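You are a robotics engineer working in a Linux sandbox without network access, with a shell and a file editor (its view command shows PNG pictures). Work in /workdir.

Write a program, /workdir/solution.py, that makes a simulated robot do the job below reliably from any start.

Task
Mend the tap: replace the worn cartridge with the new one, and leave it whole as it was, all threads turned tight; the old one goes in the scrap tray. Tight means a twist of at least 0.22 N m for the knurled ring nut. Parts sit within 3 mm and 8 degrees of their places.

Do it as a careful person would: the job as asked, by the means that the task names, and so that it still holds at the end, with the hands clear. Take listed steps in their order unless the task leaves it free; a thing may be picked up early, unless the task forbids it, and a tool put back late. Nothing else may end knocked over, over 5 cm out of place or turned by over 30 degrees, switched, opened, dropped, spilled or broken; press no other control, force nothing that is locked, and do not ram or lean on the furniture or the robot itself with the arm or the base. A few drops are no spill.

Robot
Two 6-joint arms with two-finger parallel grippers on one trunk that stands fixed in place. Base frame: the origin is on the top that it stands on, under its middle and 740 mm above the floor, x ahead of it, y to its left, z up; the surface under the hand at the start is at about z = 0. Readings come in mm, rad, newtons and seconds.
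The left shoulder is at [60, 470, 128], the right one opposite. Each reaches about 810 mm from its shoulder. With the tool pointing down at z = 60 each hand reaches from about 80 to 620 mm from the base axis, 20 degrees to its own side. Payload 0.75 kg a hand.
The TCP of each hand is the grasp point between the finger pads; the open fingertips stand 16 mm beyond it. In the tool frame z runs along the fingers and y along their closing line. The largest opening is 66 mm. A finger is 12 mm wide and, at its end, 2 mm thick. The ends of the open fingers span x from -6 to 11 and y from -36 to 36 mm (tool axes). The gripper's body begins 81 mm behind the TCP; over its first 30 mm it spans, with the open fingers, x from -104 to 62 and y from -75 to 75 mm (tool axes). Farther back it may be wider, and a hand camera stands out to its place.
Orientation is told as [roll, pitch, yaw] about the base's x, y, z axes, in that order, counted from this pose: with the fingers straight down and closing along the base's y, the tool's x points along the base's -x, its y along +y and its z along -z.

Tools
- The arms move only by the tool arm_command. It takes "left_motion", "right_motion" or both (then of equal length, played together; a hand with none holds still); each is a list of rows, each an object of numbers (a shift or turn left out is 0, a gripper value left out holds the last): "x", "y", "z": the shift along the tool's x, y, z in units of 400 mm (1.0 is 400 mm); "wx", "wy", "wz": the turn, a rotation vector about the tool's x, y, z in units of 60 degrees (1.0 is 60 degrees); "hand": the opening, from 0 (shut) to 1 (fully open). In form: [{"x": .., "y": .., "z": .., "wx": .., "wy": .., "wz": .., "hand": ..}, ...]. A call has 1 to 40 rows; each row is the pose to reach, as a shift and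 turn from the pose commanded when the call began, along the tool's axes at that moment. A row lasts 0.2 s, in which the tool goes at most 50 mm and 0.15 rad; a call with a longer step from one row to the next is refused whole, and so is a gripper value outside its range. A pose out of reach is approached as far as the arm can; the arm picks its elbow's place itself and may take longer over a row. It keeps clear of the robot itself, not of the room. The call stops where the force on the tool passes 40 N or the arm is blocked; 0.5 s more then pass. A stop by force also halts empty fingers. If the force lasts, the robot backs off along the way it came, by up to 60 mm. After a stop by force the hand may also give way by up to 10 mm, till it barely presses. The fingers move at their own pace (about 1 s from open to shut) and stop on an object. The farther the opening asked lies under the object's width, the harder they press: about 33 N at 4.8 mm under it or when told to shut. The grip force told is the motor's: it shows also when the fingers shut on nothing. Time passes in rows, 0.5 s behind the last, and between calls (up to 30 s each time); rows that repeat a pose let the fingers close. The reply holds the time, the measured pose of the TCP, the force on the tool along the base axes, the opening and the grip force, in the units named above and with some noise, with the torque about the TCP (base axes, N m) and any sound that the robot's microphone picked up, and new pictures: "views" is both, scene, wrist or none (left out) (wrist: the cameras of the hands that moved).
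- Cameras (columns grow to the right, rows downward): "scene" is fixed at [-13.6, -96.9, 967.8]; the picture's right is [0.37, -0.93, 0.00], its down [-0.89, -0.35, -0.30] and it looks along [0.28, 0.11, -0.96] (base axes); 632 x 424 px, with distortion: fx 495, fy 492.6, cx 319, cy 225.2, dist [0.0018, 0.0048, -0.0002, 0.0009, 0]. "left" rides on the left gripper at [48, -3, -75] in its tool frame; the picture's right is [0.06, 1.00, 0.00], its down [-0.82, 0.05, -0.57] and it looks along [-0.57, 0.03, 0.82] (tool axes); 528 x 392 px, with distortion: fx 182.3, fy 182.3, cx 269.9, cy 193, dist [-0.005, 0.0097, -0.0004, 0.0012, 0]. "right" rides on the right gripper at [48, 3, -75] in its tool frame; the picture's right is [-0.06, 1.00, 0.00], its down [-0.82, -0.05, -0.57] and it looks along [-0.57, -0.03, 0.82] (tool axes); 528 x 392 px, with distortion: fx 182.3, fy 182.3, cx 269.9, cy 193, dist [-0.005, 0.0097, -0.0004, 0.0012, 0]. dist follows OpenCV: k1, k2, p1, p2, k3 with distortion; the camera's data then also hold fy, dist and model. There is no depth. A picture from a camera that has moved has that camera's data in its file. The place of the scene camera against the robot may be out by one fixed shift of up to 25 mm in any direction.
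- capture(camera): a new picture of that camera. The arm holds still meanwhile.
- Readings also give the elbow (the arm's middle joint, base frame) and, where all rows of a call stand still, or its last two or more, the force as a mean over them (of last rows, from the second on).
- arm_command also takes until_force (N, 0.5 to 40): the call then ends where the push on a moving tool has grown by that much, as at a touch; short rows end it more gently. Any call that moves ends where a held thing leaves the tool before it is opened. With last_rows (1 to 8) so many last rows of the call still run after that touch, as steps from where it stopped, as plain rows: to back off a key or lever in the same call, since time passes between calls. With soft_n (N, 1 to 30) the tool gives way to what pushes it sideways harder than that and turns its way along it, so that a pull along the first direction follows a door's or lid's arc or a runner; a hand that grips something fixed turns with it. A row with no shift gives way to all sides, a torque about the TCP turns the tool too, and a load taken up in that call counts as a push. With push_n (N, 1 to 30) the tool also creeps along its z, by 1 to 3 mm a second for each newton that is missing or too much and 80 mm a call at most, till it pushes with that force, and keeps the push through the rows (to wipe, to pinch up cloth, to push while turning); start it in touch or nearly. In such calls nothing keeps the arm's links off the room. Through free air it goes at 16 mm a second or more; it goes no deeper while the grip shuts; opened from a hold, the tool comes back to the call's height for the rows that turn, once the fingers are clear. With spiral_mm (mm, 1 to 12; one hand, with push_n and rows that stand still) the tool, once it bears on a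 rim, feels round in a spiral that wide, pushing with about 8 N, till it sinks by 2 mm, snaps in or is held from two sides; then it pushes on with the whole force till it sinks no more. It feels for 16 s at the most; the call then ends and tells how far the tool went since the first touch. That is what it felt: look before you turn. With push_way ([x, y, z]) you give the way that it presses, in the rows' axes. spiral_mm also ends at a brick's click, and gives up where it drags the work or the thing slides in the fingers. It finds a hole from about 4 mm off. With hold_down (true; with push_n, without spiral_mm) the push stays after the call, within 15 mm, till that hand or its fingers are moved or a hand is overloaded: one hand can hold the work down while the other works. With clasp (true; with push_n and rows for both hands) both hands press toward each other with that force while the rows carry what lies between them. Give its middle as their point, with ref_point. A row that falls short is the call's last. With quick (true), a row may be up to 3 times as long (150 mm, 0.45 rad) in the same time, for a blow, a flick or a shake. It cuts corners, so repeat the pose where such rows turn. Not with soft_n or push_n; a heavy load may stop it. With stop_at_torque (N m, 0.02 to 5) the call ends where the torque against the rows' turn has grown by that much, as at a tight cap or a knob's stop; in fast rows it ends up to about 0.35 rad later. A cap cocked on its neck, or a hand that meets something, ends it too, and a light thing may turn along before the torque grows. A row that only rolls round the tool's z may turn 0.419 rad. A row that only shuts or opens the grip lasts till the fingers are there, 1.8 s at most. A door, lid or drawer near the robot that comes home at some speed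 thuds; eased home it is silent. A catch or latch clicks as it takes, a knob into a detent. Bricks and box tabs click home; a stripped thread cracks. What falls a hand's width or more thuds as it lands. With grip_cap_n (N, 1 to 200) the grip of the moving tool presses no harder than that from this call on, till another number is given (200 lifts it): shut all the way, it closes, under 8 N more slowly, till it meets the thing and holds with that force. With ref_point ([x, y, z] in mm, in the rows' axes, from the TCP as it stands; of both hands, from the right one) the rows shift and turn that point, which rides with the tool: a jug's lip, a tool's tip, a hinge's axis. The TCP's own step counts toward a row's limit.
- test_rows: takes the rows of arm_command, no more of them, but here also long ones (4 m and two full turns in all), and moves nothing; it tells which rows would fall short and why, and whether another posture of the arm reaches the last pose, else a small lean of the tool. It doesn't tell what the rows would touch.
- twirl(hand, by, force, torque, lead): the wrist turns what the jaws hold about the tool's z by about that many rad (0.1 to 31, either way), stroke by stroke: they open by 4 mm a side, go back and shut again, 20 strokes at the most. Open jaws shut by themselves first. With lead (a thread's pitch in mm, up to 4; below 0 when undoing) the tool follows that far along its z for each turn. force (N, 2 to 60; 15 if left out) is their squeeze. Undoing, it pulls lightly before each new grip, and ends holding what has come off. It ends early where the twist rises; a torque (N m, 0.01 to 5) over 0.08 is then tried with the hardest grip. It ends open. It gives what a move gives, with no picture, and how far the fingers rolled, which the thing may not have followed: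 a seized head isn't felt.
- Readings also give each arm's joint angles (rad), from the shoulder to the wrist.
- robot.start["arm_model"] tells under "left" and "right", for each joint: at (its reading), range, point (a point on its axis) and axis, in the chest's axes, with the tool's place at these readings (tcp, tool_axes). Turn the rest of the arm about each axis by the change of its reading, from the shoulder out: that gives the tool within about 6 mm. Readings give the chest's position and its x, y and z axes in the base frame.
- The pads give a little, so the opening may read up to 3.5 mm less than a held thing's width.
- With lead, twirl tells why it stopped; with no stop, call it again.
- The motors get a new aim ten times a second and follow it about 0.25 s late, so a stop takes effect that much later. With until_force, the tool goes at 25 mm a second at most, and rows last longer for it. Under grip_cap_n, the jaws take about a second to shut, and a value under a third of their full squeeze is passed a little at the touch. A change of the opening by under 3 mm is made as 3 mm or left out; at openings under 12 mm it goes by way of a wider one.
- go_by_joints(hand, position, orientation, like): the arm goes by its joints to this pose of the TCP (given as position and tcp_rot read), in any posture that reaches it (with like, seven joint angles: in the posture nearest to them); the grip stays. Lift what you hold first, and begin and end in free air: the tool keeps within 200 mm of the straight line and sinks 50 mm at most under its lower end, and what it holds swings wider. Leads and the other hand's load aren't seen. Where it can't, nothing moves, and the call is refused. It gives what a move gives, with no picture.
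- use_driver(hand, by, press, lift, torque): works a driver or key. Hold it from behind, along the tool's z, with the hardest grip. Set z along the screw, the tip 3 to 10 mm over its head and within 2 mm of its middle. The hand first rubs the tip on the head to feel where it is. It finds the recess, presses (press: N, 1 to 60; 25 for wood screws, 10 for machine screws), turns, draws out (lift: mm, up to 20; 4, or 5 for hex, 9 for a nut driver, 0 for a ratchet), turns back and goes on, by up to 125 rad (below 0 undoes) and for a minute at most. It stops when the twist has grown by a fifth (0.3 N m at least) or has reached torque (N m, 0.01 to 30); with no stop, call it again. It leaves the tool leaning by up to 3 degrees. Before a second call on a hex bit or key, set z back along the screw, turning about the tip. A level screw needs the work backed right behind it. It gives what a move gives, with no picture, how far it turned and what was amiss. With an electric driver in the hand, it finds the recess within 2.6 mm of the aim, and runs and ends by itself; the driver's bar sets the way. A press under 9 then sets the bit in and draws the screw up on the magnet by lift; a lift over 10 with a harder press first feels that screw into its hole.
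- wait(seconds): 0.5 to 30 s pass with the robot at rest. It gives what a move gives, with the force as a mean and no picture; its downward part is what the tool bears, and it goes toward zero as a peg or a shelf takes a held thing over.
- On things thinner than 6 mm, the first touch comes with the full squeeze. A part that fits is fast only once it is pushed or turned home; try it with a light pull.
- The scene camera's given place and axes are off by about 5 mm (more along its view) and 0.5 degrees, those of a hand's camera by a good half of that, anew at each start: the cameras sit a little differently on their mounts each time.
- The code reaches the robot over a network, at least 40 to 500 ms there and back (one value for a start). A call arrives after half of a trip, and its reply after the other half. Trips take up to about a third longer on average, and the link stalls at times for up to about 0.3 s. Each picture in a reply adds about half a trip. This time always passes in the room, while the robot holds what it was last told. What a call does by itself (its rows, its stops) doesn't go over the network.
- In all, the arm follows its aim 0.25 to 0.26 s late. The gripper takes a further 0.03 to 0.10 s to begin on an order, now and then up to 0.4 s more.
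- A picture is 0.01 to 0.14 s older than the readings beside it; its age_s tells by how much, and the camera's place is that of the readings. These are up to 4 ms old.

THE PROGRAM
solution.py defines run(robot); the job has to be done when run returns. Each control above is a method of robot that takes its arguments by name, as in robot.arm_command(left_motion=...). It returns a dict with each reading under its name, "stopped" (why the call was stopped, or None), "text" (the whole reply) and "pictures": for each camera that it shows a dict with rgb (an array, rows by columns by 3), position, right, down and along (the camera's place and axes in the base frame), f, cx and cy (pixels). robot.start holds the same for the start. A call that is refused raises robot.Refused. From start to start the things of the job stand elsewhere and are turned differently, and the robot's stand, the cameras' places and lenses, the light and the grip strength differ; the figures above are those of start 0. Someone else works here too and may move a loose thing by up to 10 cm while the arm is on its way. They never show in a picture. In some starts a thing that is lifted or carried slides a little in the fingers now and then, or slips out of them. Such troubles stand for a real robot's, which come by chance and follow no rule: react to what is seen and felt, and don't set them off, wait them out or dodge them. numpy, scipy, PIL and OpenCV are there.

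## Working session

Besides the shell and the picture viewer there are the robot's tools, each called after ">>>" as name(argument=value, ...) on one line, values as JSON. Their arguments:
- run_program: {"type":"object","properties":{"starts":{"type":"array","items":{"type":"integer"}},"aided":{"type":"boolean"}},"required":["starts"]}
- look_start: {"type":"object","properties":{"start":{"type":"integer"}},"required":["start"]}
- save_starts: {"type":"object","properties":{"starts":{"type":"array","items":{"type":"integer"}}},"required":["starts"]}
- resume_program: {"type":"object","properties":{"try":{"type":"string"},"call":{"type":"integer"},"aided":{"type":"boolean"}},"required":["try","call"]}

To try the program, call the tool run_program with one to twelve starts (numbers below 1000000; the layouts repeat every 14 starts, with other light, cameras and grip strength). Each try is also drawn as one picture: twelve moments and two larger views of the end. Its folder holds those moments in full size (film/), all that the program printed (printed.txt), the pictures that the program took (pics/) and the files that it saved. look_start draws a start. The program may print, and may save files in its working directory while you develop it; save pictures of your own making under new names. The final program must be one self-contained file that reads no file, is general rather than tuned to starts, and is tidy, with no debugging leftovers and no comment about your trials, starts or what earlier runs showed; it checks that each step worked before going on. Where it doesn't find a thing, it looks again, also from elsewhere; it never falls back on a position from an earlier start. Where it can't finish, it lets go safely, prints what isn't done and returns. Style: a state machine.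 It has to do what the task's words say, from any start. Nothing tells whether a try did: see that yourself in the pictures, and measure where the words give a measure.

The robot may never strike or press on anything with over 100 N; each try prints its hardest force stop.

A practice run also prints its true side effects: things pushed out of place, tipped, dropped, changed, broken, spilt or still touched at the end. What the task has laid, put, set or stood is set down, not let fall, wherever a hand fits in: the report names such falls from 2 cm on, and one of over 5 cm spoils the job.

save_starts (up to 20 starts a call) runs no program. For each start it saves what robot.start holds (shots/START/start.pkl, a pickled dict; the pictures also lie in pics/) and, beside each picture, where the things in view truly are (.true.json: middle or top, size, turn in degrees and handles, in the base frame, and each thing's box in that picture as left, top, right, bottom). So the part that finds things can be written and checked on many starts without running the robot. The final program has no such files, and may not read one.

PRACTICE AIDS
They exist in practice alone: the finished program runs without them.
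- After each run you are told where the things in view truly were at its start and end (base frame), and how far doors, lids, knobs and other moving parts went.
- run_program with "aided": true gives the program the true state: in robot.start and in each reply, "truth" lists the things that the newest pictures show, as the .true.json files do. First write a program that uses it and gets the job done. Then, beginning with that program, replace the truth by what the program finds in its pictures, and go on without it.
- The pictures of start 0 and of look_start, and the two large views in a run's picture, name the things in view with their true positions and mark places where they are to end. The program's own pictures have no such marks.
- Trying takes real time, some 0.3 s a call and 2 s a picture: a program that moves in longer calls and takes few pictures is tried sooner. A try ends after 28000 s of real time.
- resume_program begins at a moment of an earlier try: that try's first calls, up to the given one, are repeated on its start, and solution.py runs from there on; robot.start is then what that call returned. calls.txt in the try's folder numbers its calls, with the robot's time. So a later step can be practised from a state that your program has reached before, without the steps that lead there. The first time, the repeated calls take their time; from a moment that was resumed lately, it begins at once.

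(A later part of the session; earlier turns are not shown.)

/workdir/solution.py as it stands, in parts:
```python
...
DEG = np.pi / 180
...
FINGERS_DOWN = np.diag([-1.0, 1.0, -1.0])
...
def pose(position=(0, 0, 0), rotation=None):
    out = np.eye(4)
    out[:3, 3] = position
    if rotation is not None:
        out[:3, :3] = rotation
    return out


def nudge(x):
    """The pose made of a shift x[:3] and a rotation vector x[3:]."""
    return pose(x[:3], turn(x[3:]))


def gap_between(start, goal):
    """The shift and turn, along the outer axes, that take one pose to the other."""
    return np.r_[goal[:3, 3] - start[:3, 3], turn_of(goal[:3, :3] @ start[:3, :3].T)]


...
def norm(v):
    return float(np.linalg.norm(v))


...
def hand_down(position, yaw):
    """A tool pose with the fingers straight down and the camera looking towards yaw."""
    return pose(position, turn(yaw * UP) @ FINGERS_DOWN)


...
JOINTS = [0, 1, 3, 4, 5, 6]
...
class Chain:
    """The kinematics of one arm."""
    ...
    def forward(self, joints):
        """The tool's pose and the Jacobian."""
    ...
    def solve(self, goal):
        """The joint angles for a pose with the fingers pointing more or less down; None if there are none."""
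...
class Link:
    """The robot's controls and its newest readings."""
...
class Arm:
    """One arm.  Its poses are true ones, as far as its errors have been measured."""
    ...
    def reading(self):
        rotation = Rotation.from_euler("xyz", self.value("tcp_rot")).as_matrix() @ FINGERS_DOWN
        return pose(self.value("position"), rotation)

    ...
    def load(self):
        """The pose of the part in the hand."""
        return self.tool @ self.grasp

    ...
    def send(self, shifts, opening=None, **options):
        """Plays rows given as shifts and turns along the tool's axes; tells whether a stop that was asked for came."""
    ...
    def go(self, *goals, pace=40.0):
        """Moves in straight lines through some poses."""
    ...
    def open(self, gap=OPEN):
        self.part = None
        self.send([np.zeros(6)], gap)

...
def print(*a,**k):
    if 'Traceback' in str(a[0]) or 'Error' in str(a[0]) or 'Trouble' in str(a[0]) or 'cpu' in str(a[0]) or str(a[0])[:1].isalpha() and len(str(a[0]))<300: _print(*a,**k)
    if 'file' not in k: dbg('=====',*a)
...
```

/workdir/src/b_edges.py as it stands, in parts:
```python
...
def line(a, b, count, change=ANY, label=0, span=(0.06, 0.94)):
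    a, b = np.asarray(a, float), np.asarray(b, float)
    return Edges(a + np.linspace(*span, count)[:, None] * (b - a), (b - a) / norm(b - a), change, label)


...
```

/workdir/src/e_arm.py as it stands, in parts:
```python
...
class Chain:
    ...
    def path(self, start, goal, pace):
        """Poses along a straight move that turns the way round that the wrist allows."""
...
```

```bash
cd /workdir; grep "=====" runs/020_start0/debug.txt | cut -c7-100 | head -60; n=$(grep -n "put_on shroud" runs/020_start0/debug.txt | head -1 | cut -d: -f1); sed -n "$n,+32p" runs/020_start0/debug.txt | cut -c1-240
```

```text
     0 s  survey 
    32 s  take_stock 
    37 s  choose 
    37 s  take_off lever
    45 s  lift_off lever
    49 s  deliver lever
    49 s  park lever
    64 s  choose lever
    64 s  take_off shroud
    73 s  lift_off shroud
    81 s  deliver shroud
    81 s  park shroud
    94 s  choose shroud
    94 s  unscrew ring nut
   164 s  lift_off ring nut
   169 s  deliver ring nut
   169 s  park ring nut
   182 s  choose ring nut
   182 s  take_off worn cartridge
   195 s  lift_off worn cartridge
   199 s  deliver worn cartridge
   199 s  park worn cartridge
   211 s  choose worn cartridge
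   211 s  fetch worn cartridge
   237 s  deliver worn cartridge
   237 s  scrap worn cartridge
   251 s  choose worn cartridge
   251 s  check_tray worn cartridge
   252 s  choose worn cartridge
   252 s  fetch new cartridge
   266 s  deliver new cartridge
   266 s  put_on new cartridge
   290 s  choose new cartridge
   290 s  check_seat new cartridge
    it sits 0.8 mm over its seat
   291 s  choose new cartridge
   291 s  fetch ring nut
   304 s  deliver ring nut
   304 s  put_on ring nut
Setback: the ring nut slipped in the fingers
   307 s  recover ring nut
   310 s  choose ring nut
   310 s  search ring nut
   313 s  choose ring nut
   313 s  fetch ring nut
   323 s  deliver ring nut
   323 s  put_on ring nut
   360 s  choose ring nut
   360 s  tighten ring nut
    the ring nut took a twist of 0.47 N m
   514 s  choose ring nut
   514 s  fetch shroud
   524 s  deliver shroud
   524 s  put_on shroud
   558 s  choose shroud
   558 s  check_seat shroud
   560 s  missing shroud
Setback: the shroud is not where it was
   560 s  search shroud
   563 s  choose shroud
=====    524 s  put_on shroud
290 528.6 go<travel<put_on l 18 [-66.9 133.7 -95.2] -9  | [217.8  52.  153.9] -91 part@tap [ -1.8   0.1 125.2] [0.4 0.3] F [ 0.4 -1.8  3.8] Tz 0.01 gap 55.2  
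291 529.8 go<travel<put_on l 3 [  0.8  -1.  -46.7] 0  | [218.5  50.4 184.6] -91 part@tap [ -0.3   0.7 155.9] [0.4 0.4] F [ 0.9 -1.6 -5. ] Tz 0.01 gap 55.2  
292 530.5 look<look<put_on l 1 [0. 0. 0.] 0  | [218.7  50.3 185.1] -91 part@tap [ -0.2   1.  156.4] [0.4 0.2] F [ 0.8 -1.8 -4.9] Tz -0.02 gap 55.2  
       find_held ['shroud'] [ 0.3 -0.1 27.8] lean [ 1.  -0.1] yaw 79.4 share [0.91] 54 rise 0 score 0.0
       sight_tap [] [217.8  51.3   0.2] lean [-0.1 -0.1] yaw -89.9 share [0.99, 0.92, 0.7] 90 rise 0 score 0.0
293 531.6 step<settle<put_on l 2 [-0.2 -4.7 12.4] 0  | [216.3  50.  176.8] -91 part@tap [  0.1  -1.4 148.8] [0.4 0.2] F [  4.9 -12.4   3.3] Tz -0.02 gap 55.2  
294 532.8 step<slide_to<put_on l 3 [0.9 3.4 9.9] 0  | [216.   51.2 166.3] -91 part@tap [ -0.8  -1.6 138.3] [-0.3 -0.2] F [  4.4 -12.2   0.1] Tz 0.02 gap 55.2  
295 534.4 step<slide_to<put_on l 5 [ 0.2  1.2 19.9] 0  | [217.1  51.5 158.3] -91 part@tap [ -1.   -0.5 130.3] [-0.5 -0.1] F [ 0.  -1.7  3.5] Tz -0.03 gap 55.2  
296 535.5 step<slide_to<put_on l 3 [ 0.1  0.7 11.5] 0  | [217.8  51.5 145.6] -91 part@tap [ -1.4   0.1 117.6] [0.4 0.2] F [-0.4  1.9  1.4] Tz 0.0 gap 55.2  
297 536.3 look<look<put_on l 1 [0. 0. 0.] 0  | [217.8  51.6 145.2] -91 part@tap [ -1.5   0.1 117.2] [0.5 0.2] F [-1.1  0.4  2.8] Tz 0.01 gap 55.2  
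       find_held ['shroud'] [ 1.4 -0.1 27.3] lean [-0.2 -0.2] yaw 79.4 share [0.83] 54 rise 0 score 0.0
       sight_tap [] [217.8  51.4   0.5] lean [-0.1 -0. ] yaw -89.7 share [0.97, 0.88] 73 rise 0 score 0.0
298 537.2 step<settle<put_on l 1 [-0.1 -0.9 -5. ] 0  | [217.5  51.6 140.1] -91 part@tap [ -1.9  -0.2 112.4] [0.6 0. ] F [  3.7 -11.1   1.8] Tz -0.01 gap 55.2  
299 538.0 step<settle<put_on l 1 [-2.2  0.3 -5.9] 0  | [217.6  51.6 141.1] -91 part@tap [ -1.7  -0.2 113.3] [0.4 0.3] F [ 0.1 -1.8 -4.7] Tz -0.01 gap 55.2  
300 538.8 step<settle<put_on l 1 [-1.9 -0.9 -3.6] 0  | [217.9  51.4 144.7] -91 part@tap [ -1.4   0.2 117. ] [0.1 0.2] F [ 1.3 -1.6 -5.8] Tz -0.04 gap 55.2  
301 539.5 step<settle<put_on l 1 [-2.3  0.5  8.8] 0  | [218.6  49.3 147.7] -91 part@tap [  1.    0.9 119.9] [-0.5  0. ] F [-1.9  4.5 -0.6] Tz -0.02 gap 55.2  
302 540.3 step<settle<put_on l 1 [ 2.9 -1.7  5.8] 0  | [218.   48.7 146.5] -91 part@tap [  1.5   0.5 118.8] [-0.3 -0.4] F [ 0.6 -0.5  3.2] Tz -0.02 gap 55.2  
303 541.3 step<settle<put_on l 1 [2.2 0.8 1.7] 0  | [216.7  49.8 143.5] -91 part@tap [  0.1  -1.  115.8] [0.2 0. ] F [-1.4  3.1  0.2] Tz 0.01 gap 55.2  
304 542.4 step<settle<put_on l 2 [ -1.    1.1 -11.4] 0  | [215.9  51.2 143.7] -91 part@tap [ -1.4  -1.9 116. ] [0.5 0.3] F [ 1.2 -3.  -3.5] Tz 0.03 gap 55.2  
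305 543.2 step<settle<put_on l 1 [-2.2  3.1 -3. ] 0  | [218.5  49.6 144.7] -91 part@tap [  0.6   0.8 117. ] [-0.2  0. ] F [ 1.3 -3.1 -3.1] Tz -0.02 gap 55.2  
306 546.8 press<put_on l 15 [0. 0. 0.] 0 {'push_n': 8} | [220.4  45.7 141.3] -91 part@tap [  5.4   3.1 113.5] [-2.4 -0.8] F [ 2.4 -6.  10.4] Tz -0.06 gap 55.2  
307 551.3 press<put_on l 5 [0. 0. 0.] 0 {'push_n': 10, 'spiral_mm': 4} | [218.6  42.4 134.6] -91 part@tap [  9.    1.3 106.9] [-2.9 -0.9] F [-0.7  2.9 -1.2] Tz 0.02 gap 54.6 stopped in row 5 (left hand): it sank and bears again, or is held 
308 554.8 press<put_on l 15 [0. 0. 0.] 0 {'push_n': 28} | [217.   39.7 129.5] -92 part@tap [ 12.8   0.  101.7] [-5.2 -1.5] F [-3.6  8.4 29.2] Tz -0.16 gap 54.2  
309 556.2 open<let_go<put_on l 1 [0. 0. 0.] 0  | [216.8  39.5 129.5] -93 tcp@tap [ 11.8  -0.8 129. ] [5.4 1.4] F [-1.2  1.9 -0.8] Tz 0.0 gap 66.0  
310 557.6 go<let_go<put_on l 4 [ -1.   -0.  -51.8] 0  | [217.3  44.9 145.4] -91 tcp@tap [  6.4  -0.2 145. ] [2.6 0.3] F [ 0.6 -1.  -5.3] Tz 0.03 gap 66.0  
311 558.4 open<let_go<put_on l 1 [0. 0. 0.] 0  | [217.5  44.9 145.9] -91 tcp@tap [  6.4  -0.  145.5] [2.6 0.3] F [-0.8 -2.2 -5. ] Tz -0.02 gap 66.0  
=====    558 s  choose shroud
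=====    558 s  check_seat shroud
312 559.7 go<travel<view_top<check_seat l 4 [  5.2  -0.3 -28.7] -1  | [218.1  52.4 176. ] -91 tcp@tap [ -1.    0.6 175.5] [0.1 0.2] F [ 1.3  0.1 -4.4] Tz -0.02 gap 66.0  
313 560.5 look<look<view_top<check_seat l 1 [0. 0. 0.] 0  | [218.1  52.6 176.3] -91 tcp@tap [ -1.2   0.6 175.8] [0.  0.2] F [ 0.1  0.7 -4.1] Tz -0.03 gap 66.0  
       sight_tap [] [218.   51.7   0.7] lean [-0.2 -0.1] yaw -89.8 share [0.97, 1.0, 0.27] 141 rise 0 score 0.0
       find_on_tap ['shroud'] None
```

View /workdir/runs/020_start0/film.png

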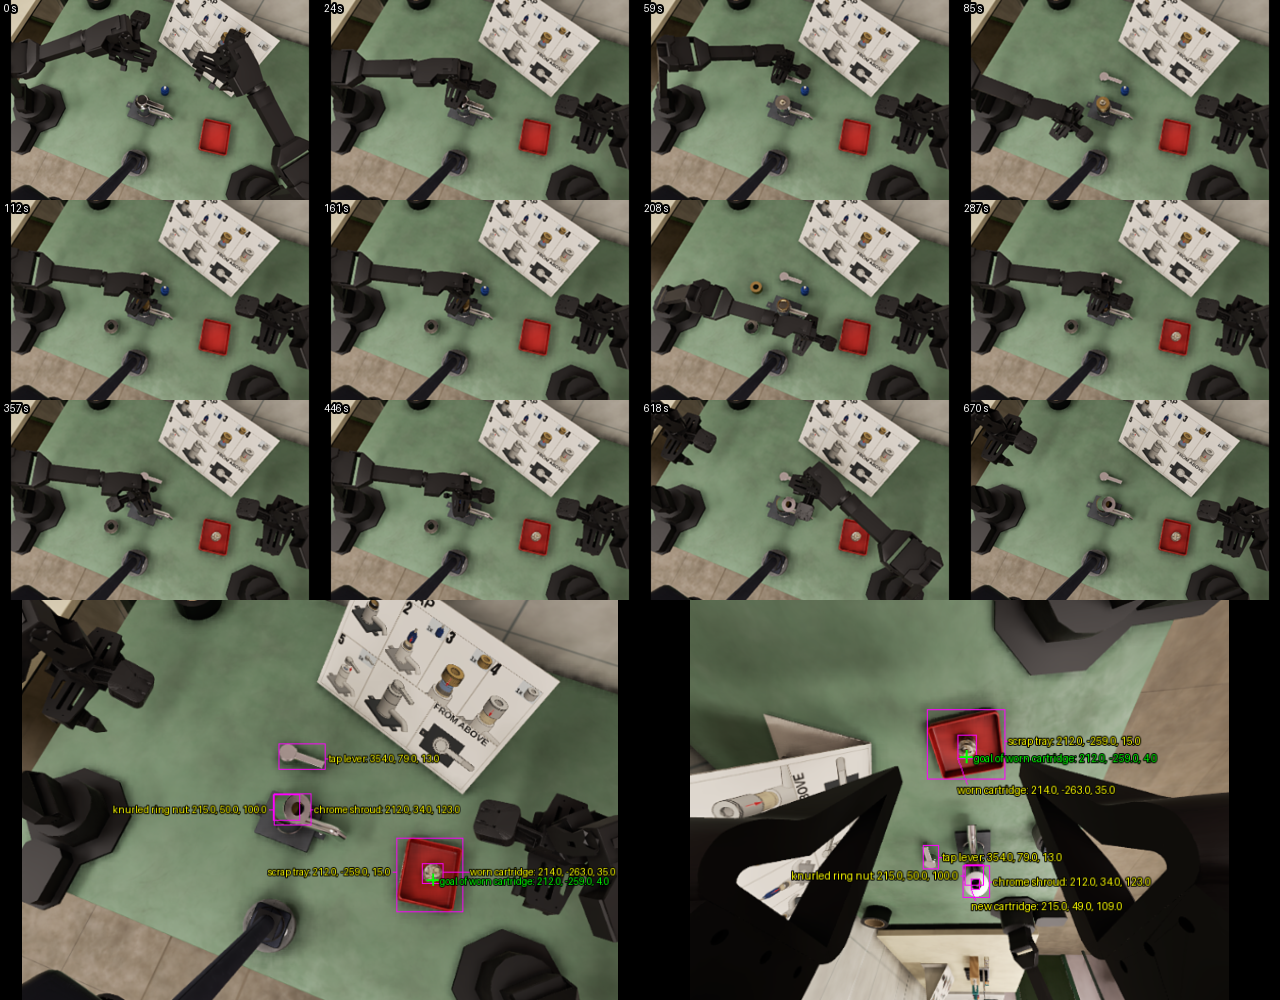

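```bash
cd /workdir; cat > jid.py <<'EOF'
import pickle,sys,numpy as np
G={};exec(open('/workdir/solution.py').read().split('# ==== dev tail')[0],G);globals().update({k:v for k,v in G.items() if not k.startswith('__')})
np.set_printoptions(precision=1,suppress=True,linewidth=220)
def table(run,side):
    log,_=pickle.load(open(f'/workdir/runs/{run}/log.pkl','rb'));st=log[0][2];ch=Chain(st,side);out=[]
    def rd(r): return pose(r[side+'_position'],Rotation.from_euler('xyz',r[side+'_tcp_rot']).as_matrix()@FINGERS_DOWN)
    prev=st;cmd=rd(st)
    for i,(n,k,r) in enumerate(log[1:],1):
        if n!='arm_command' or isinstance(r,str) or side+'_motion' not in k: continue
        row=k[side+'_motion'][-1];x=np.r_[np.array([row[a] for a in 'xyz'])*400,np.array([row[a] for a in('wx','wy','wz')])*60*DEG]
        q0=np.array(prev[side+'_joint angles'])[JOINTS];q=np.array(r[side+'_joint angles'])[JOINTS];J=ch.forward(q)[1]
        cmd=cmd@nudge(x)
        if r['stopped'] or 'push_n' in k: cmd=rd(r)
        e=np.linalg.solve(J,gap_between(rd(r),cmd))
        tau=J.T@np.r_[np.array(r[side+'_contact_force'])*1e-3,r[side+'_wrist_torque']]
        T0=rd(prev);J0=ch.forward(q0)[1]
        asked=np.linalg.solve(J0,(x.reshape(2,3)@T0[:3,:3].T).ravel());done=np.linalg.solve(J0,gap_between(T0,rd(r)))
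        out.append(dict(i=i,q=q,dq=q-q0,e=e,tau=tau,asked=asked,done=done,n=len(k[side+'_motion']),k=k,r=r,small=norm(x[:3])<25 and norm(x[3:])<.1,free=not r['stopped'] and 'push_n' not in k));prev=r
    return out
if __name__=='__main__':
    for d in table(sys.argv[1],sys.argv[2]):
        if int(sys.argv[3])<=d['i']<=int(sys.argv[4]): print(d['i'],d['n'],'ask',d['asked']*1e3,'done',d['done']*1e3,'e',d['e']*1e3,'tau',np.round(d['tau']*10,1))
EOF
python3 jid.py 020_start0 left 286 308; python3 -c "
import pickle;log,_=pickle.load(open('/workdir/runs/020_start0/log.pkl','rb'));print(log[298][2]['text'][:900])"
```

```text
286 1 ask [  0.4  11.6  10.2  -8.5 -24.8  20.9] done [ -0.5  10.2  12.4  -0.9 -25.5  13.5] e [ -6.6  -1.3  17.2   1.1  -2.3 -43.5] tau [  0.2 -12.2 -12.2   1.   -0.4   0.3]
287 1 ask [-0. -0.  0.  0.  0. -0.] done [ 0.   1.7 -0.7 -0.8  0.9  0.6] e [ -6.6  -3.   17.8   2.   -3.2 -44.1] tau [ -3.3 -24.4 -10.2  -0.1   5.5  -0.4]
288 3 ask [ -0.4 -68.7 -32.5  -0.6  73.4   0.3] done [  0.9 -44.  -25.5  -0.6  67.5   3.6] e [ -7.8 -25.8   8.1   2.6   3.6 -47.5] tau [ 1.  15.7  4.9  0.4 -6.3 -0. ]
289 1 ask [-0. -0.  0.  0.  0. -0.] done [ 0.1 -0.  -1.2 -0.   1.2  0.1] e [ -7.9 -25.8   9.2   2.6   2.4 -47.6] tau [-1.4 17.1 11.1 -0.7 -2.9 -0.1]
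290 18 ask [-333.6  139.  -565.1   -8.3  484.2 -164.6] done [-328.2  103.2 -570.8   -6.   502.5 -160.8] e [ -0.5   7.6   7.5  -1.8  -6.1 -38. ] tau [  1.  -14.  -12.9   0.9  -0.9   0.1]
291 3 ask [ -0.4 -40.  -96.9  -0.2 106.9  -0.9] done [ -1.   -7.1 -92.3   1.6 100.2  -1.4] e [ -0.1 -21.2  -3.1  -3.    2.5 -38. ] tau [-1.4 21.1  8.6 -1.1 -6.3  0.1]
292 1 ask [-0. -0.  0.  0.  0.  0.] done [ 0.5 -0.  -1.7 -1.8  0.9  0.5] e [ -0.5 -21.2  -1.4  -1.3   1.6 -38.4] tau [-0.4 20.7  7.9  0.2 -6.7 -0.3]
293 2 ask [  7.7 -12.4  59.5   6.  -54.7   3.3] done [  4.4  -6.5  37.4   2.  -37.8   5.6] e [  2.6 -26.8  20.4   2.9 -15.2 -41.1] tau [ -1.4  -5.8 -36.1  -0.3 -24.   -0.2]
294 3 ask [ -6.1  -3.8  39.   -3.  -43.7  -2.4] done [  0.5 -12.8  54.4  -1.9 -55.4  -0.5] e [ -4.1 -16.9   3.6   2.4  -3.1 -43.3] tau [  0.1   6.7 -27.8   0.8 -23.7   0.2]
295 5 ask [ -3.3  25.2  29.1   3.1 -28.2  -3.2] done [ -3.2   0.5  25.7   1.5 -29.8  -5.8] e [ -3.8   9.5   4.5   3.6  -0.6 -40.4] tau [  2.9 -12.9 -11.9   1.6  -0.9  -0.3]
296 3 ask [ -0.1  14.4  17.   -2.3 -18.    0.4] done [ -1.4  18.4  15.2  -0.6 -16.4  -1.5] e [ -2.1   5.6   6.4   1.2  -2.3 -38. ] tau [-1.3 -6.9  0.3 -0.4  3.6 -0. ]
297 1 ask [-0. -0.  0.  0.  0.  0.] done [-0.3  0.8  0.2  0.5  0.4 -0.4] e [ -1.8   4.8   6.2   0.7  -2.7 -37.6] tau [  3.9 -12.1  -5.8   1.7   2.2   0.1]
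298 1 ask [ -3.  -33.5  33.4  10.5 -43.4  -1.7] done [ -1.2 -11.6  34.5   4.2 -42.9   2.4] e [ -4.1 -17.1   5.    8.2  -2.8 -42.6] tau [  1.8  -4.3 -32.6   0.2 -21.1  -0. ]
299 1 ask [ -0.4  -4.2 -13.5   3.1   5.8  -3.4] done [-2.5 -1.6 -0.9  5.3  0.4 -4.4] e [ -2.2 -19.8  -7.5   6.5   2.8 -41.7] tau [ 2.5 18.8  7.1 -0.1 -5.9 -0.2]
300 1 ask [ 6.  -2.6 -8.5 -6.   3.2  6.1] done [-0.5 -4.8 -4.9  0.1  4.4 -0.4] e [  4.3 -17.8 -10.8   0.6   1.5 -35.2] tau [-2.6 26.  12.  -1.4 -4.2 -0.4]
301 1 ask [ 2.6 22.  -3.7 -2.2 -4.8  2. ] done [-0.3 -1.3 -8.2  1.1 -0.9 -0.5] e [  7.4   6.1  -7.4  -2.9  -2.1 -32.4] tau [ 1.2  4.1 16.2  0.2 12.1 -0.1]
302 1 ask [ 2.8  3.5 14.1 -3.4 -0.4  2.4] done [ 5.1  1.5  1.6 -7.7 -3.3  8.3] e [  4.9   8.    5.2   1.2   0.5 -38.4] tau [ -1.5 -12.   -9.   -0.1   0.8  -0.1]
303 1 ask [-6.   2.   3.   6.1  5.2 -6. ] done [ 0.1  4.3  3.6  4.   3.5 -0.6] e [ -1.1   6.1   4.    2.8   2.9 -43.7] tau [ 1.  -3.9  5.4 -0.6  4.3  0. ]
304 2 ask [ -2.3 -22.   -5.3   0.4  -2.   -5.3] done [-0.1 -0.9  0.7  1.7  6.5 -7.3] e [ -3.5 -14.5  -2.9   1.9  -5.3 -41.9] tau [-0.7 15.9  2.   0.1 -6.8  0.3]
305 1 ask [-2.2 -1.6 -7.5 -5.4 -6.9  6. ] done [ -4.2  -1.2  -1.6   0.1 -10.1  -3.4] e [ -1.5 -14.8  -8.9  -2.8  -2.2 -32.5] tau [-0.4 16.7  3.  -0.2 -4.5 -0.1]
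306 15 ask [-0. -0.  0.  0.  0.  0.] done [ -1.  -11.   28.5   0.  -57.7  -2.1] e [-0. -0.  0.  0.  0.  0.] tau [ -0.1 -42.6 -44.5   1.9 -10.2  -0.4]
307 5 ask [-0. -0.  0.  0.  0.  0.] done [  5.6   6.4  13.    2.  -28.4  -2.5] e [-0. -0.  0.  0.  0.  0.] tau [-1.7  3.   9.  -0.7  3.7  0.1]
308 15 ask [-0. -0.  0.  0.  0.  0.] done [  4.3 -18.3  46.9   2.5 -71.3 -12.1] e [-0. -0.  0.  0.  0.  0.] tau [   4.1 -127.4  -60.3    2.5   18.9   -1.4]
t: 537.2
left_position: [214.5, 52.4, 140.4]
left_tcp_rot: [-0.026, 0.002, -1.601]
left_contact_force: [3.7, -11.1, 1.8]
left_wrist_torque: [0.24, -0.01, -0.01]
left_finger_gap: 55.2
left_finger_force: 32.4
left_joint angles: [1.206, 0.326, 0.0, 1.422, 0.023, 1.407, -0.4]
left_elbow: [114.0, 327.0, 393.1]
right_position: [216.5, -344.8, 299.3]
right_tcp_rot: [0.012, 0.045, 1.616]
right_contact_force: [0.7, 0.5, 0.5]
right_wrist_torque: [-0.02, -0.02, 0.0]
right_finger_gap: 66.0
right_finger_force: 0.0
right_joint angles: [0.705, -0.468, 0.0, 1.782, -0.031, 1.864, -0.92]
right_elbow: [-3.1, -522.9, 423.2]
left joints allow a turn about the tool's z of: [2.618, -3.316]
chest position: [-0.1, 0.0, 128.0]
chest axes: [[1.0, 0.0, 0.0], [0.0, 1.0, 0.0], [0.0, 0.0, 1.0]]
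```

```bash
cd /workdir; cat > jid2.py <<'EOF'
from jid import *
import cv2
def plot(series,name,W=330,H=250):
    im=np.full((H*len(series),W*6,3),255,np.uint8)
    for r,(lab,xs,ys,cols) in enumerate(series):
        for j in range(6):
            x,y=xs[:,j],ys[:,j];sx=np.percentile(np.abs(x),97)*1.2;sy=np.percentile(np.abs(y),98)*1.3
            ox,oy=j*W+W//2,r*H+H//2
            cv2.line(im,(j*W,oy),(j*W+W-10,oy),(200,200,200));cv2.line(im,(ox,r*H),(ox,r*H+H-10),(200,200,200))
            for a,b,c in zip(x,y,cols): cv2.circle(im,(int(ox+np.clip(a/sx,-1,1)*(W/2-8)),int(oy-np.clip(b/sy,-1,1)*(H/2-8))),2,c,-1)
            cv2.putText(im,f'{lab} j{j} x{sx:.0f} y{sy:.1f}',(j*W+2,r*H+12),0,.42,(0,0,0))
    cv2.imwrite(name,im)
S=[]
for run,side in (('020_start0','left'),('020_start4','right')):
    T=table(run,side);D=[]
    for a,b in zip(T,T[1:]):
        if a['free'] and b['free'] and b['small']: D.append(b)
    A=lambda k:np.array([d[k] for d in D])
    cols=[(0,0,255) if d['n']==1 else (255,0,0) for d in D]
    S+=[('done>tau',A('done')*1e3,A('tau'),cols),('done>asked-done',A('done')*1e3,(A('asked')-A('done'))*1e3,cols)]
plot(S,'v/a.png')
EOF
python3 jid2.py; python3 jid.py 020_start4 right 1 400 | awk 'NR>135 && NR<165' | cut -c1-200
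```

```text
139 1 ask [-0. -0. -0.  0. -0. -0.] done [-0.3 -0.9  1.1  0.9 -1.9 -0.5] e [  3.4 -10.1 -15.2  -0.3   1.8   5.4] tau [-1.8  9.6 15.6 -0.4  6.4  0.1]
140 2 ask [-10.1  13.1  35.4  -7.6 -32.2  -9.4] done [-10.4   6.7  13.8  -0.9 -18.5  -8.8] e [  3.7  -2.5   4.6  -6.9 -11.4   5. ] tau [ 1.2 -8.2 -8.1  1.3 -0.7  0.5]
141 1 ask [  6.2 -22.    7.7  -0.7  -7.8   6. ] done [  4.   -0.1   9.6  -2.5 -13.2   2.1] e [  6.  -24.8   3.5  -5.2  -6.3   9.1] tau [ -2.9  -3.7 -26.1   0.4 -16.5  -0. ]
142 1 ask [  2.2  -2.6 -14.    6.    6.    3.3] done [ 3.2 -0.1 -7.3  1.8  8.1  6.1] e [  5.2 -27.5  -3.1  -1.2  -8.4   6.3] tau [ 0.3 15.7 10.8 -0.8 -0.9  0.1]
143 1 ask [-0. -0. -0.  0. -0. -0.] done [ 0.3  0.  -1.1 -0.   1.   0.3] e [  4.9 -27.5  -2.   -1.2  -9.4   5.9] tau [-3.6 14.2  5.3 -2.5 -4.4 -0.3]
144 2 ask [  0.4  -0.3  35.3  -4.8 -30.9  -4.5] done [  0.6  -1.5  27.7  -3.4 -30.4  -1.7] e [  4.7 -25.5   4.5  -2.6  -9.8   3.3] tau [  0.6   1.6 -22.4   1.6 -16.3   0.4]
145 15 ask [-0. -0. -0.  0. -0. -0.] done [  0.8  -5.2  49.2  -0.1 -62.4   0.3] e [-0. -0. -0.  0. -0. -0.] tau [ -2.7 -40.9 -35.   -0.   -3.6   0.2]
146 15 ask [-0. -0. -0.  0. -0. -0.] done [  0.4  -8.4  50.6  -0.4 -70.9   1.3] e [-0. -0. -0.  0. -0. -0.] tau [  -2.2 -132.2  -58.     1.1   22.8   -0.3]
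147 1 ask [-0. -0. -0.  0. -0. -0.] done [-14.8   6.4  -0.4  -0.9 -15.6 -12.7] e [14.8 -6.8  0.9  0.6 15.5 12.7] tau [-11.7 -92.4 -43.1  -0.7  13.   -0.6]
148 4 ask [   0.5  -62.5 -107.1    0.1  161.1   -0.5] done [ 21.7  -4.7 -88.   -2.4 151.5  13.1] e [ -6.3 -55.5 -32.4   2.1  30.1  -0.1] tau [-0.6 18.7  6.6 -1.1 -5.9 -0.1]
149 1 ask [-0. -0. -0.  0. -0. -0.] done [-0.1 -1.5 -0.5  0.9  0.2 -0.3] e [ -6.2 -53.8 -32.2   1.1  30.    0.2] tau [ 1.3 15.5 -1.6 -0.  -9.3  0.3]
150 4 ask [ -10.   -11.1 -107.1    3.5  119.7    7. ] done [ -14.7   -9.6 -117.6    1.7  125.1    0.2] e [ -2.1 -51.9 -25.8   3.8  25.4   6.7] tau [ 1.8  9.8 10.1 -0.5  1.5 -0.3]
151 1 ask [-0. -0. -0.  0. -0. -0.] done [-1.3 -1.  -2.2  0.9  1.4 -0.3] e [ -0.8 -50.6 -24.1   2.9  24.1   7. ] tau [ 2.4 17.3 15.7  0.1  2.  -0.4]
152 18 ask [  268.    264.    -27.5    28.3  -219.3 -1491.7] done [  279.2   260.1   -53.9     7.4  -200.5 -1469.6] e [ -2.4 -33.3 -21.6  -0.6  23.7  -4.3] tau [ 2.3  5.9 27.5 -0.3 20.6 -0.2]
153 1 ask [-0. -0. -0.  0. -0. -0.] done [-0.1  3.8 -7.   0.9  3.8 -4.2] e [ -2.2 -37.  -14.5  -1.5  19.9  -0.1] tau [ 3.5 13.3 33.5 -0.3 22.5 -0.3]
154 3 ask [-15.8  11.1  85.7   4.2 -93.   -9.4] done [-15.5   9.1  80.2   4.3 -90.5 -12.3] e [ -2.8 -36.   -7.4  -1.1  16.7   2.7] tau [  3.7 -17.  -10.2   0.9   0.5   0.1]
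155 1 ask [ 12.2   1.3 -21.6  -0.6   5.6   8.8] done [13.9  1.2 -4.3 -1.   0.  12.2] e [ -4.4 -36.3 -24.2  -1.3  22.3  -0.5] tau [ 5.3  6.8 18.6  1.6 13.8 -0.3]
156 1 ask [-7.6 -3.1 -2.8  0.9  1.  -9.5] done [-7.3  1.3 -5.4  0.8  2.5 -7.4] e [ -4.7 -41.  -21.   -1.   20.5  -2.7] tau [-1.1  9.2 25.8  0.4 17.8  0.6]
157 3 ask [ -0.8  25.8  54.9  -0.1 -67.4  -1.9] done [ -0.6  16.1  49.6   1.6 -75.1  -3. ] e [ -4.9 -30.2 -17.6  -2.7  28.9  -1.4] tau [  0.9 -17.9  -9.9  -0.3   1.1   0.1]
158 1 ask [ 1.4 13.6  2.8 -7.5 -7.5  4.6] done [ 0.4 19.5  2.2 -7.1  0.4  1.8] e [ -3.9 -37.5 -14.6  -3.1  20.    1.2] tau [-0.2  0.7 21.2  0.3 17.7 -0.2]
159 2 ask [ -0.1 -22.3   1.    6.   -8.1  -2.7] done [ 0.2  1.3 -5.9  2.5 -5.3 -0.4] e [ -4.2 -62.1  -5.7   0.3  16.3  -0.9] tau [ -3.2   4.8 -11.6  -1.9 -11.   -0.4]
160 1 ask [-0.4 -7.5  6.9  3.  -2.8 -0.7] done [-0.6 -1.1  4.9  2.4 -3.8 -1.4] e [ -4.  -69.3  -2.2   1.   16.7  -0.3] tau [  1.5  -5.3 -35.6   0.3 -26.8  -0.2]
161 1 ask [ 1.4 -6.4  2.1  0.7  4.4  3.5] done [ 0.2 -5.   3.8  0.4  0.4  0.2] e [ -2.8 -70.8  -3.6   1.3  20.5   3. ] tau [  1.   -1.5 -34.7  -0.  -29.1  -0.2]
162 1 ask [-0. -0. -0.  0. -0. -0.] done [ 0.6 -1.1  0.1  4.7  0.9  1.3] e [ -3.4 -69.7  -3.6  -3.4  19.6   2. ] tau [ -9.4 -15.2 -36.1  -3.7 -25.2  -0.6]
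163 3 ask [ -0.8 -24.6 -36.5  -0.5  52.    1.7] done [ -1.3 -18.5 -31.2   0.5  54.7  -1.7] e [ -2.8 -74.6 -11.3  -4.1  18.1   5.3] tau [ 2.6 25.2  8.1  0.3 -6.3 -0.2]
164 1 ask [-0. -0. -0.  0. -0. -0.] done [-0.1  0.9 -4.1 -0.   3.2  0. ] e [ -2.7 -75.3  -7.6  -4.1  15.2   5.2] tau [ 3.7 23.   5.6  1.1 -7.5  0.1]
165 18 ask [-128.1 -382.2  247.8    3.4  130.7 1010.2] done [-126.2 -391.5  264.5   11.4  118.8 1003.9] e [ -9.2 -57.4 -35.8   0.8  32.7   4.5] tau [-0.3 20.9  5.2 -0.2 -8.6 -0.3]
166 10 ask [ -81.4 -104.2  136.6   -0.9  -35.9  518. ] done [ -89.8 -105.1  138.     4.7  -36.5  516.4] e [ -3.2 -57.5 -34.7   1.   33.5   3.6] tau [ 3.7 20.1  8.5  0.4 -5.3  0.1]
167 1 ask [-0. -0. -0.  0. -0. -0.] done [ 0.5 -0.  -1.3 -0.   1.3  0.6] e [ -3.8 -57.5 -33.4   1.   32.3   3.1] tau [ 2.9 21.1  8.6  0.3 -6.1 -0.2]
```

View /workdir/v/a.png

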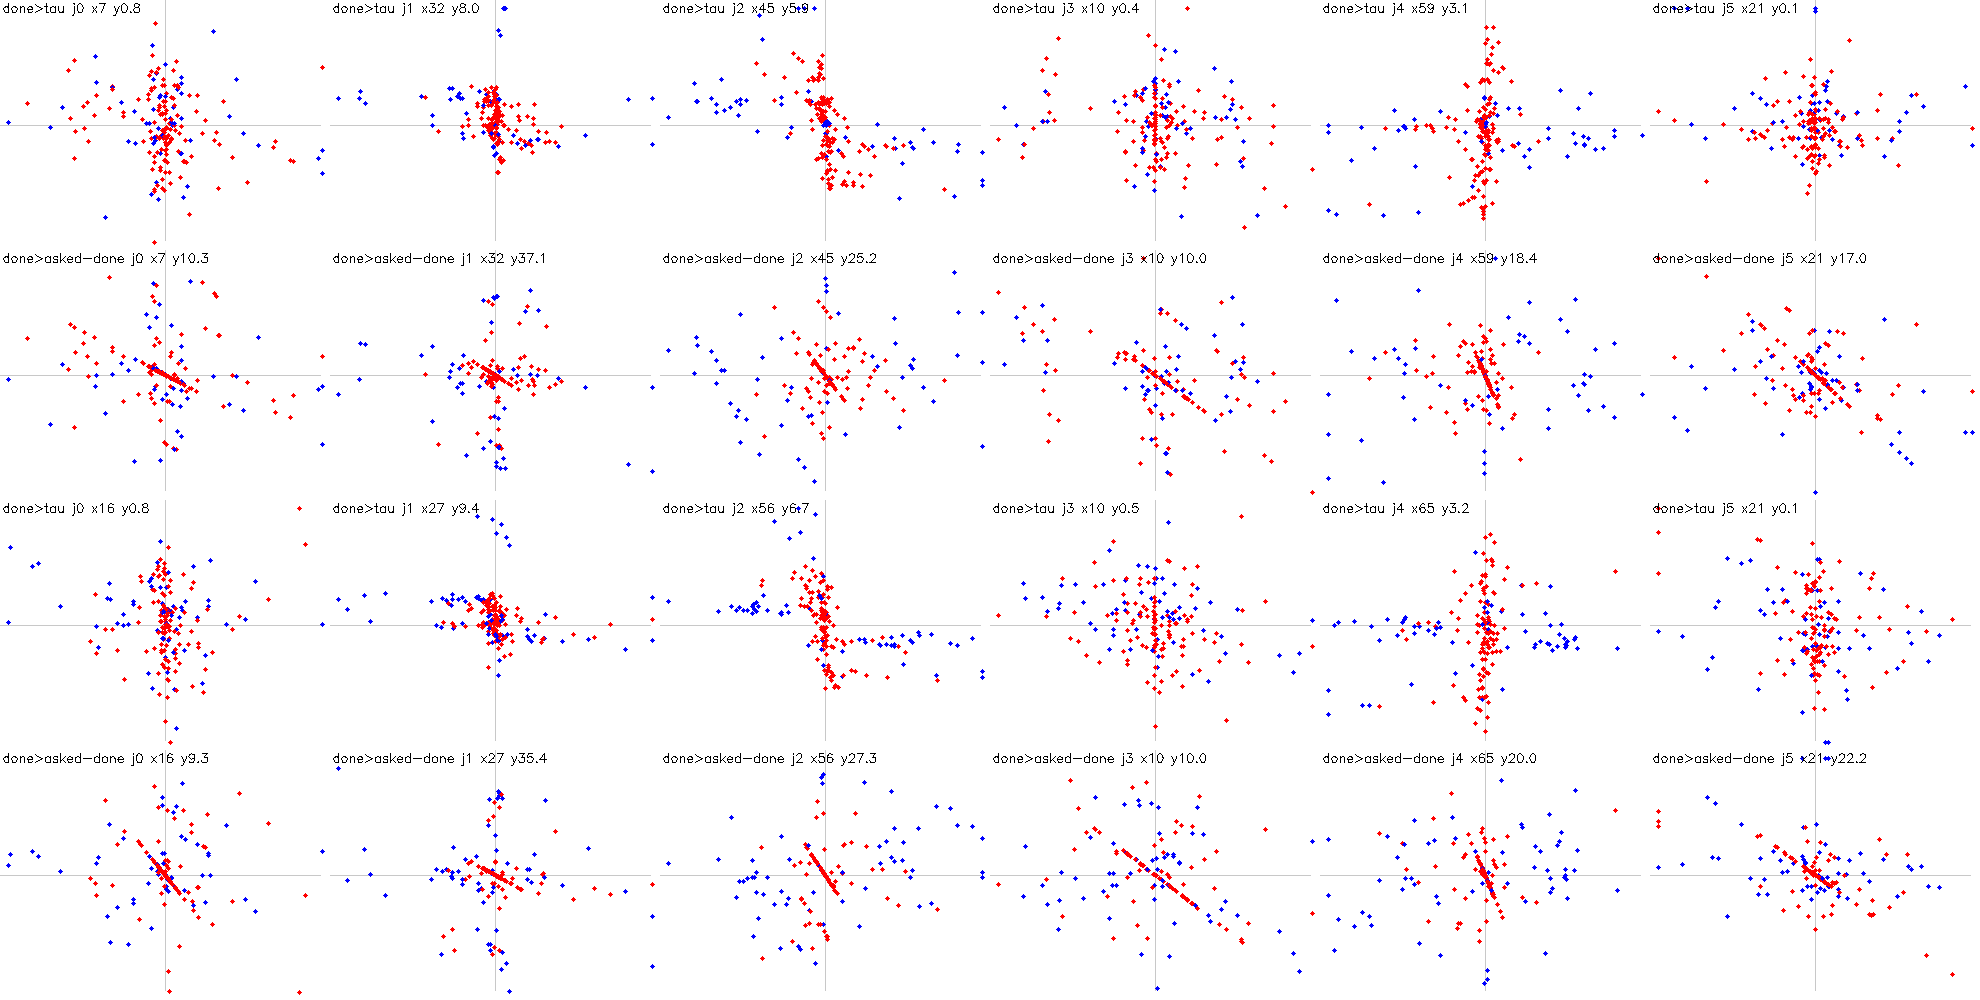

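```bash
cd /workdir; cat > jid3.py <<'EOF'
from jid import *
import glob,os
def sim(T,j,p,s):
    e=None;err=[]
    for d in T:
        if not d['free'] or not d['small'] or abs(d['r']['left_contact_force'][2])>9 or abs(d['r']['right_contact_force'][2])>9: e=None;continue
        a,m=d['asked'][j]*1e3,d['dq'][j]*1e3
        if e is not None:
            x=e+a;pred=x-np.sign(x)*p if abs(x)>s*p else 0
            if abs(a)>0.3: err.append(m-pred)
            e=x-m
        if abs(m)>3.5 and m*a>0: e=np.sign(m)*p
    return np.array(err)
for run in sorted(glob.glob('runs/0[12][068]_start*')):
    if not os.path.exists(run+'/log.pkl'): continue
    for side in('left','right'):
        try:T=table(os.path.basename(run),side)
        except Exception as x: continue
        if len(T)<90: continue
        out=[]
        for j in range(6):
            best=min((np.abs(sim(T,j,p,s)).mean(),p,s) for p in np.r_[1:6:.5,6:22:1] for s in(1,1.3,1.6,2))
            out.append(f'p{best[1]:.1f} s{best[2]} err{best[0]:.1f}')
        print(run[5:],side[0],len(T),' | '.join(out))
EOF
python3 jid3.py
```

```text
016_start0 l 277 p3.0 s1.3 err1.6 | p14.0 s1 err1.7 | p7.0 s1.3 err3.4 | p1.0 s1.6 err2.1 | p2.0 s1 err3.7 | p2.0 s1 err2.5
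018_start1 l 107 p3.5 s1 err0.8 | p10.0 s1.3 err1.9 | p3.5 s1 err2.7 | p2.0 s2 err2.0 | p1.0 s2 err2.8 | p10.0 s2 err3.3
018_start3 l 133 p2.5 s1.6 err0.9 | p15.0 s1.3 err1.6 | p4.5 s1 err3.5 | p1.0 s1 err1.5 | p9.0 s1 err3.3 | p2.5 s1 err1.3
020_start0 l 318 p3.5 s2 err1.4 | p14.0 s1 err2.1 | p7.0 s1.3 err4.0 | p2.0 s1.6 err2.2 | p2.0 s1.3 err3.7 | p3.0 s1.3 err2.3
020_start4 r 294 p2.0 s1.6 err1.4 | p16.0 s1 err1.8 | p6.0 s1.3 err3.8 | p2.0 s2 err1.6 | p2.0 s1.6 err3.5 | p2.0 s1.6 err1.8
```

```bash
cd /workdir; cat src/[a-f]*.py > solution.py; cat >> solution.py <<'EOF'
def run(robot):
    np.set_printoptions(precision=1,suppress=True,linewidth=250)
    link=Link(robot);arm=Arm(link,'left');out=open('out.txt','w')
    arm.go(hand_down((220,170,150),-np.pi/2));arm.send([np.zeros(6)]*5)
    def jstep(dq,rows=1,hold=0):
        T=arm.reading;J=arm.chain.forward(arm.joints)[1];x=((J@dq).reshape(2,3)@T[:3,:3]).ravel()
        arm.send([x*(k+1)/rows for k in range(rows)]+[x]*hold)
        return np.linalg.solve(J,gap_between(T,arm.reading))*1e3
    for j,size in ((0,2),(1,4),(2,3),(3,2),(4,2)):
        dq=np.eye(6)[j]*size*1e-3
        print('joint',j,'step',size,np.array([jstep(s*dq)[j] for s in [1]*10+[-1]*14]),file=out)
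    J=arm.chain.forward(arm.joints)[1]
    for dz,rows in ((-10,1),(-10,1),(-10,3),(-4,1),(10,1),(10,1),(4,1),(-10,1),(-10,2)):
        dq=np.linalg.solve(J,[0,0,dz,0,0,0])
        print('dz',dz,rows,'ask',dq[[1,2,4]]*1e3,*[jstep(dq*(k==0),rows if k==0 else 1)[[1,2,4]] for k in range(4)],file=out)
    for k in range(8):
        p=arm.reading[:3,3];jstep(np.linalg.solve(J,[0,0,-2.5,0,0,0]));print('descend',arm.reading[:3,3]-p,file=out)
    out.close()
EOF
```

```text
(no output)
```

>>> run_program(starts=[0,3], aided=true)

```text
start 0: the program ran to its end; ended at 132 s after 166 calls; force stops 0; side effects: none; picture: runs/021_start0/film.png
truly, at the start (base frame, mm): new cartridge middle [325.0, 1.0, 31.0], turned 120.0 degrees; chrome shroud middle [215.0, 50.0, 99.0], turned -90.0 degrees; tap lever middle [215.0, 18.0, 137.0], turned -90.0 degrees; scrap tray top [212.0, -259.0, 4.0], turned -172.0 degrees; scrap tray middle [212.0, -259.0, 15.0], turned -172.0 degrees; mixer tap leaflet middle [569.0, -110.0, 133.0], turned -110.0 degrees
truly, at the end (base frame, mm): new cartridge middle [325.0, 1.0, 31.0], turned 120.0 degrees; chrome shroud middle [215.0, 50.0, 99.0], turned -90.0 degrees; tap lever middle [215.0, 18.0, 137.0], turned -90.0 degrees; scrap tray top [212.0, -259.0, 4.0], turned -172.0 degrees; scrap tray middle [212.0, -259.0, 15.0], turned -172.0 degrees; mixer tap leaflet middle [569.0, -110.0, 133.0], turned -110.0 degrees

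start 3: the program ran to its end; ended at 142 s after 166 calls; force stops 0; side effects: none; picture: runs/021_start3/film.png
truly, at the start (base frame, mm): new cartridge middle [107.0, 11.0, 31.0], turned -174.0 degrees; chrome shroud middle [215.0, 50.0, 99.0], turned -90.0 degrees; tap lever middle [215.0, 18.0, 137.0], turned -90.0 degrees; scrap tray top [264.0, -124.0, 4.0], turned 57.0 degrees; scrap tray middle [264.0, -124.0, 15.0], turned 57.0 degrees; mixer tap leaflet middle [584.0, -137.0, 133.0], turned -100.0 degrees
truly, at the end (base frame, mm): new cartridge middle [107.0, 11.0, 31.0], turned -174.0 degrees; chrome shroud middle [215.0, 50.0, 99.0], turned -90.0 degrees; tap lever middle [215.0, 18.0, 137.0], turned -90.0 degrees; scrap tray top [264.0, -124.0, 4.0], turned 57.0 degrees; scrap tray middle [264.0, -124.0, 15.0], turned 57.0 degrees; mixer tap leaflet middle [584.0, -137.0, 133.0], turned -100.0 degrees
```

```bash
cd /workdir; cat runs/021_start*/out.txt
```

```text
joint 0 step 2 [ 0.5  1.3  3.7  0.7  1.7  1.3  1.7  5.1  1.2  1.8 -0.   0.1 -0.  -0.   0.8 -4.6  0.3 -0.3 -4.1 -1.9  0.3 -1.1 -4.5 -0.1]
joint 1 step 4 [ 0.5 -0.4  0.1  4.7  4.1  1.5  4.3  4.7  1.5  1.1  2.   0.2  0.4  0.1  0.4 -0.8 -1.3 -8.9 -1.4 -3.9 -4.7 -3.4 -3.2 -6.8]
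joint 2 step 3 [-0.2  5.4  0.2  6.9  2.1  1.3  3.6  3.   0.8  1.8 -0.7 -0.4  0.6 -3.5 -3.7 -2.2 -1.4 -0.1 -3.9 -3.9 -0.   0.3 -7.9 -2.4]
joint 3 step 2 [-0.   0.   1.  -0.  10.7  0.   0.1 -0.   6.9  3.3 -0.  -4.8 -0.9  0.  -0.  -0.  -2.8 -1.9 -4.3 -2.   0.  -1.8 -5.6 -3.2]
joint 4 step 2 [ 0.  -0.  -2.2  1.2 -0.1  1.5 -0.1 10.1  0.3 -0.  -0.   0.  -0.  -1.9  0.4  0.   0.7 -2.  -1.5  0.4 -5.8 -1.4 -3.   0.3]
dz -10 1 ask [  7.7  25.5 -33.2] [  2.2   7.4 -25.3] [-0.9  4.5 -3.6] [-0.4  0.7 -0.4] [ 0.2  0.5 -0.7]
dz -10 1 ask [  7.7  25.5 -33.2] [  7.5  26.5 -34.9] [ 0.3  0.7 -1. ] [0.5 0.1 0.3] [-0.5  1.3 -0.8]
dz -10 3 ask [  7.7  25.5 -33.2] [ 11.4  16.1 -27.4] [-0.1  0.8 -0.7] [-0.1  0.8 -0.7] [-0.   0.4 -0.4]
dz -4 1 ask [  3.1  10.2 -13.3] [  3.5  11.4 -16.7] [ 0.1  0.6 -0.7] [-0.2  0.5 -0.4] [ 1.  -0.5  1.3]
dz 10 1 ask [ -7.7 -25.5  33.2] [  1.  -13.4  29. ] [-1.1  0.3 -0.9] [-0.3 -0.  -0.7] [ 0.3 -1.1  0.8]
dz 10 1 ask [ -7.7 -25.5  33.2] [  0.2 -25.7  32.7] [-1.5  0.8 -1.9] [-0.3 -0.4  0.1] [ 0.5 -0.9  0.4]
dz 4 1 ask [ -3.1 -10.2  13.3] [-0.9 -7.4 11.9] [-0.1 -1.3  1.4] [-0.6 -0.3 -0.9] [ 0.1 -0.8  0.7]
dz -10 1 ask [  7.7  25.5 -33.2] [  0.4  15.  -26.6] [ 0.5  0.1 -0.6] [-0.2  0.6 -0.4] [-0.1  0.4 -0.4]
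dz -10 2 ask [  7.7  25.5 -33.2] [ -0.7  22.3 -32. ] [ 1.3 -0.9  1.3] [0.5 0.1 0.4] [-0.2  0.6 -0.4]
descend [ 0.1 -0.1 -1.2]
descend [-0.6  1.1 -3.4]
descend [ 0.1  0.  -2.4]
descend [ 0.2 -0.3 -3.2]
descend [ 0.   0.2 -1.4]
descend [-0.1  0.  -2. ]
descend [-0.5  1.  -2.4]
descend [-0.2  0.3 -2.4]
joint 0 step 2 [ 1.2  4.2  0.8  1.3  0.3  7.3  1.2  0.   1.6  1.7  0.1  0.   0.3 -0.7 -0.  -0.1 -3.  -0.3 -4.  -3.2 -2.4 -0.5 -2.  -3.7]
joint 1 step 4 [-0.3 -0.1  0.7  0.   6.6  1.4  7.6  0.6  7.7  4.3 -0.2  0.6  0.1 -1.4  0.7 -5.5 -1.4 -5.8 -2.1 -0.2 -7.5 -3.3 -6.3 -0.4]
joint 2 step 3 [ 0.2  4.4  0.2  2.2  6.4  0.6  4.6 -0.6  4.6  4.3  1.3  0.1 -0.7 -3.9 -3.3 -4.  -5.4 -0.4 -5.   0.4 -3.4 -3.5 -4.4 -3.4]
joint 3 step 2 [-0.   0.   1.   0.   1.   8.3  0.5 -0.   0.  11.6  0.  -6.  -2.4 -0.   0.  -6.   0.  -0.   0.  -6.   0.   0.  -5.5  0. ]
joint 4 step 2 [ -1.1   0.   -0.    7.6  -0.1   0.3   0.   -0.4   7.3   0.3  -0.1   0.3   0.    0.3  -5.8   0.    0.3   0.4  -1.5  -2.6   0.3 -12.    0.    0. ]
dz -10 1 ask [  7.9  25.3 -33.2] [  0.   19.9 -33.3] [ 0.4  0.6 -1.5] [ 0.   0.7 -0.7] [-0.1  0.8 -0.2]
dz -10 1 ask [  7.9  25.3 -33.2] [  7.5  22.5 -32.3] [ 0.1  1.7 -1.7] [ 0.1  0.2 -0.3] [-0.2  1.  -0.7]
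dz -10 3 ask [  7.9  25.3 -33.2] [  5.9  21.4 -29.1] [ 1.  -0.5  1.3] [-0.2  1.  -0.7] [-0.1  0.8 -0.7]
dz -4 1 ask [  3.2  10.1 -13.3] [  2.3   7.9 -10.2] [-0.2  0.9 -0.7] [ 0.2  0.4 -0.7] [0.8 0.4 0.6]
dz 10 1 ask [ -7.9 -25.3  33.2] [  0.3 -16.2  26.3] [ 0.1 -1.2  1.1] [ 0.2 -0.6  0.4] [ 0.2 -0.6  0.4]
dz 10 1 ask [ -7.9 -25.3  33.2] [ -0.9 -22.1  31. ] [-0.2 -1.1  1.4] [-1.5  1.1 -1.8] [ 0.2 -1.   0.7]
dz 4 1 ask [ -3.2 -10.1  13.3] [ 0.4 -9.6 11.4] [ 0.1 -1.2  1.1] [ 0.1 -0.8  0.7] [-0.7  0.1 -1.2]
dz -10 1 ask [  7.9  25.3 -33.2] [ -0.5  14.7 -21.3] [-0.4  1.1 -1.7] [-0.2  0.6 -0.4] [-0.1  0.4 -0.4]
dz -10 2 ask [  7.9  25.3 -33.2] [ -0.1  25.6 -35.8] [-0.1  0.8 -0.7] [-0.2  1.  -0.7] [ 1.2 -1.1  1.7]
descend [ 0.3 -0.6 -1.4]
descend [-0.3  0.5 -2.8]
descend [ 0.4 -0.5 -2.6]
descend [-0.2  0.3 -2.3]
descend [-0.4  0.4 -2.8]
descend [-0.2  0.5 -2.3]
descend [-0.2  0.5 -2.5]
descend [-0.2  0.3 -2.2]
```

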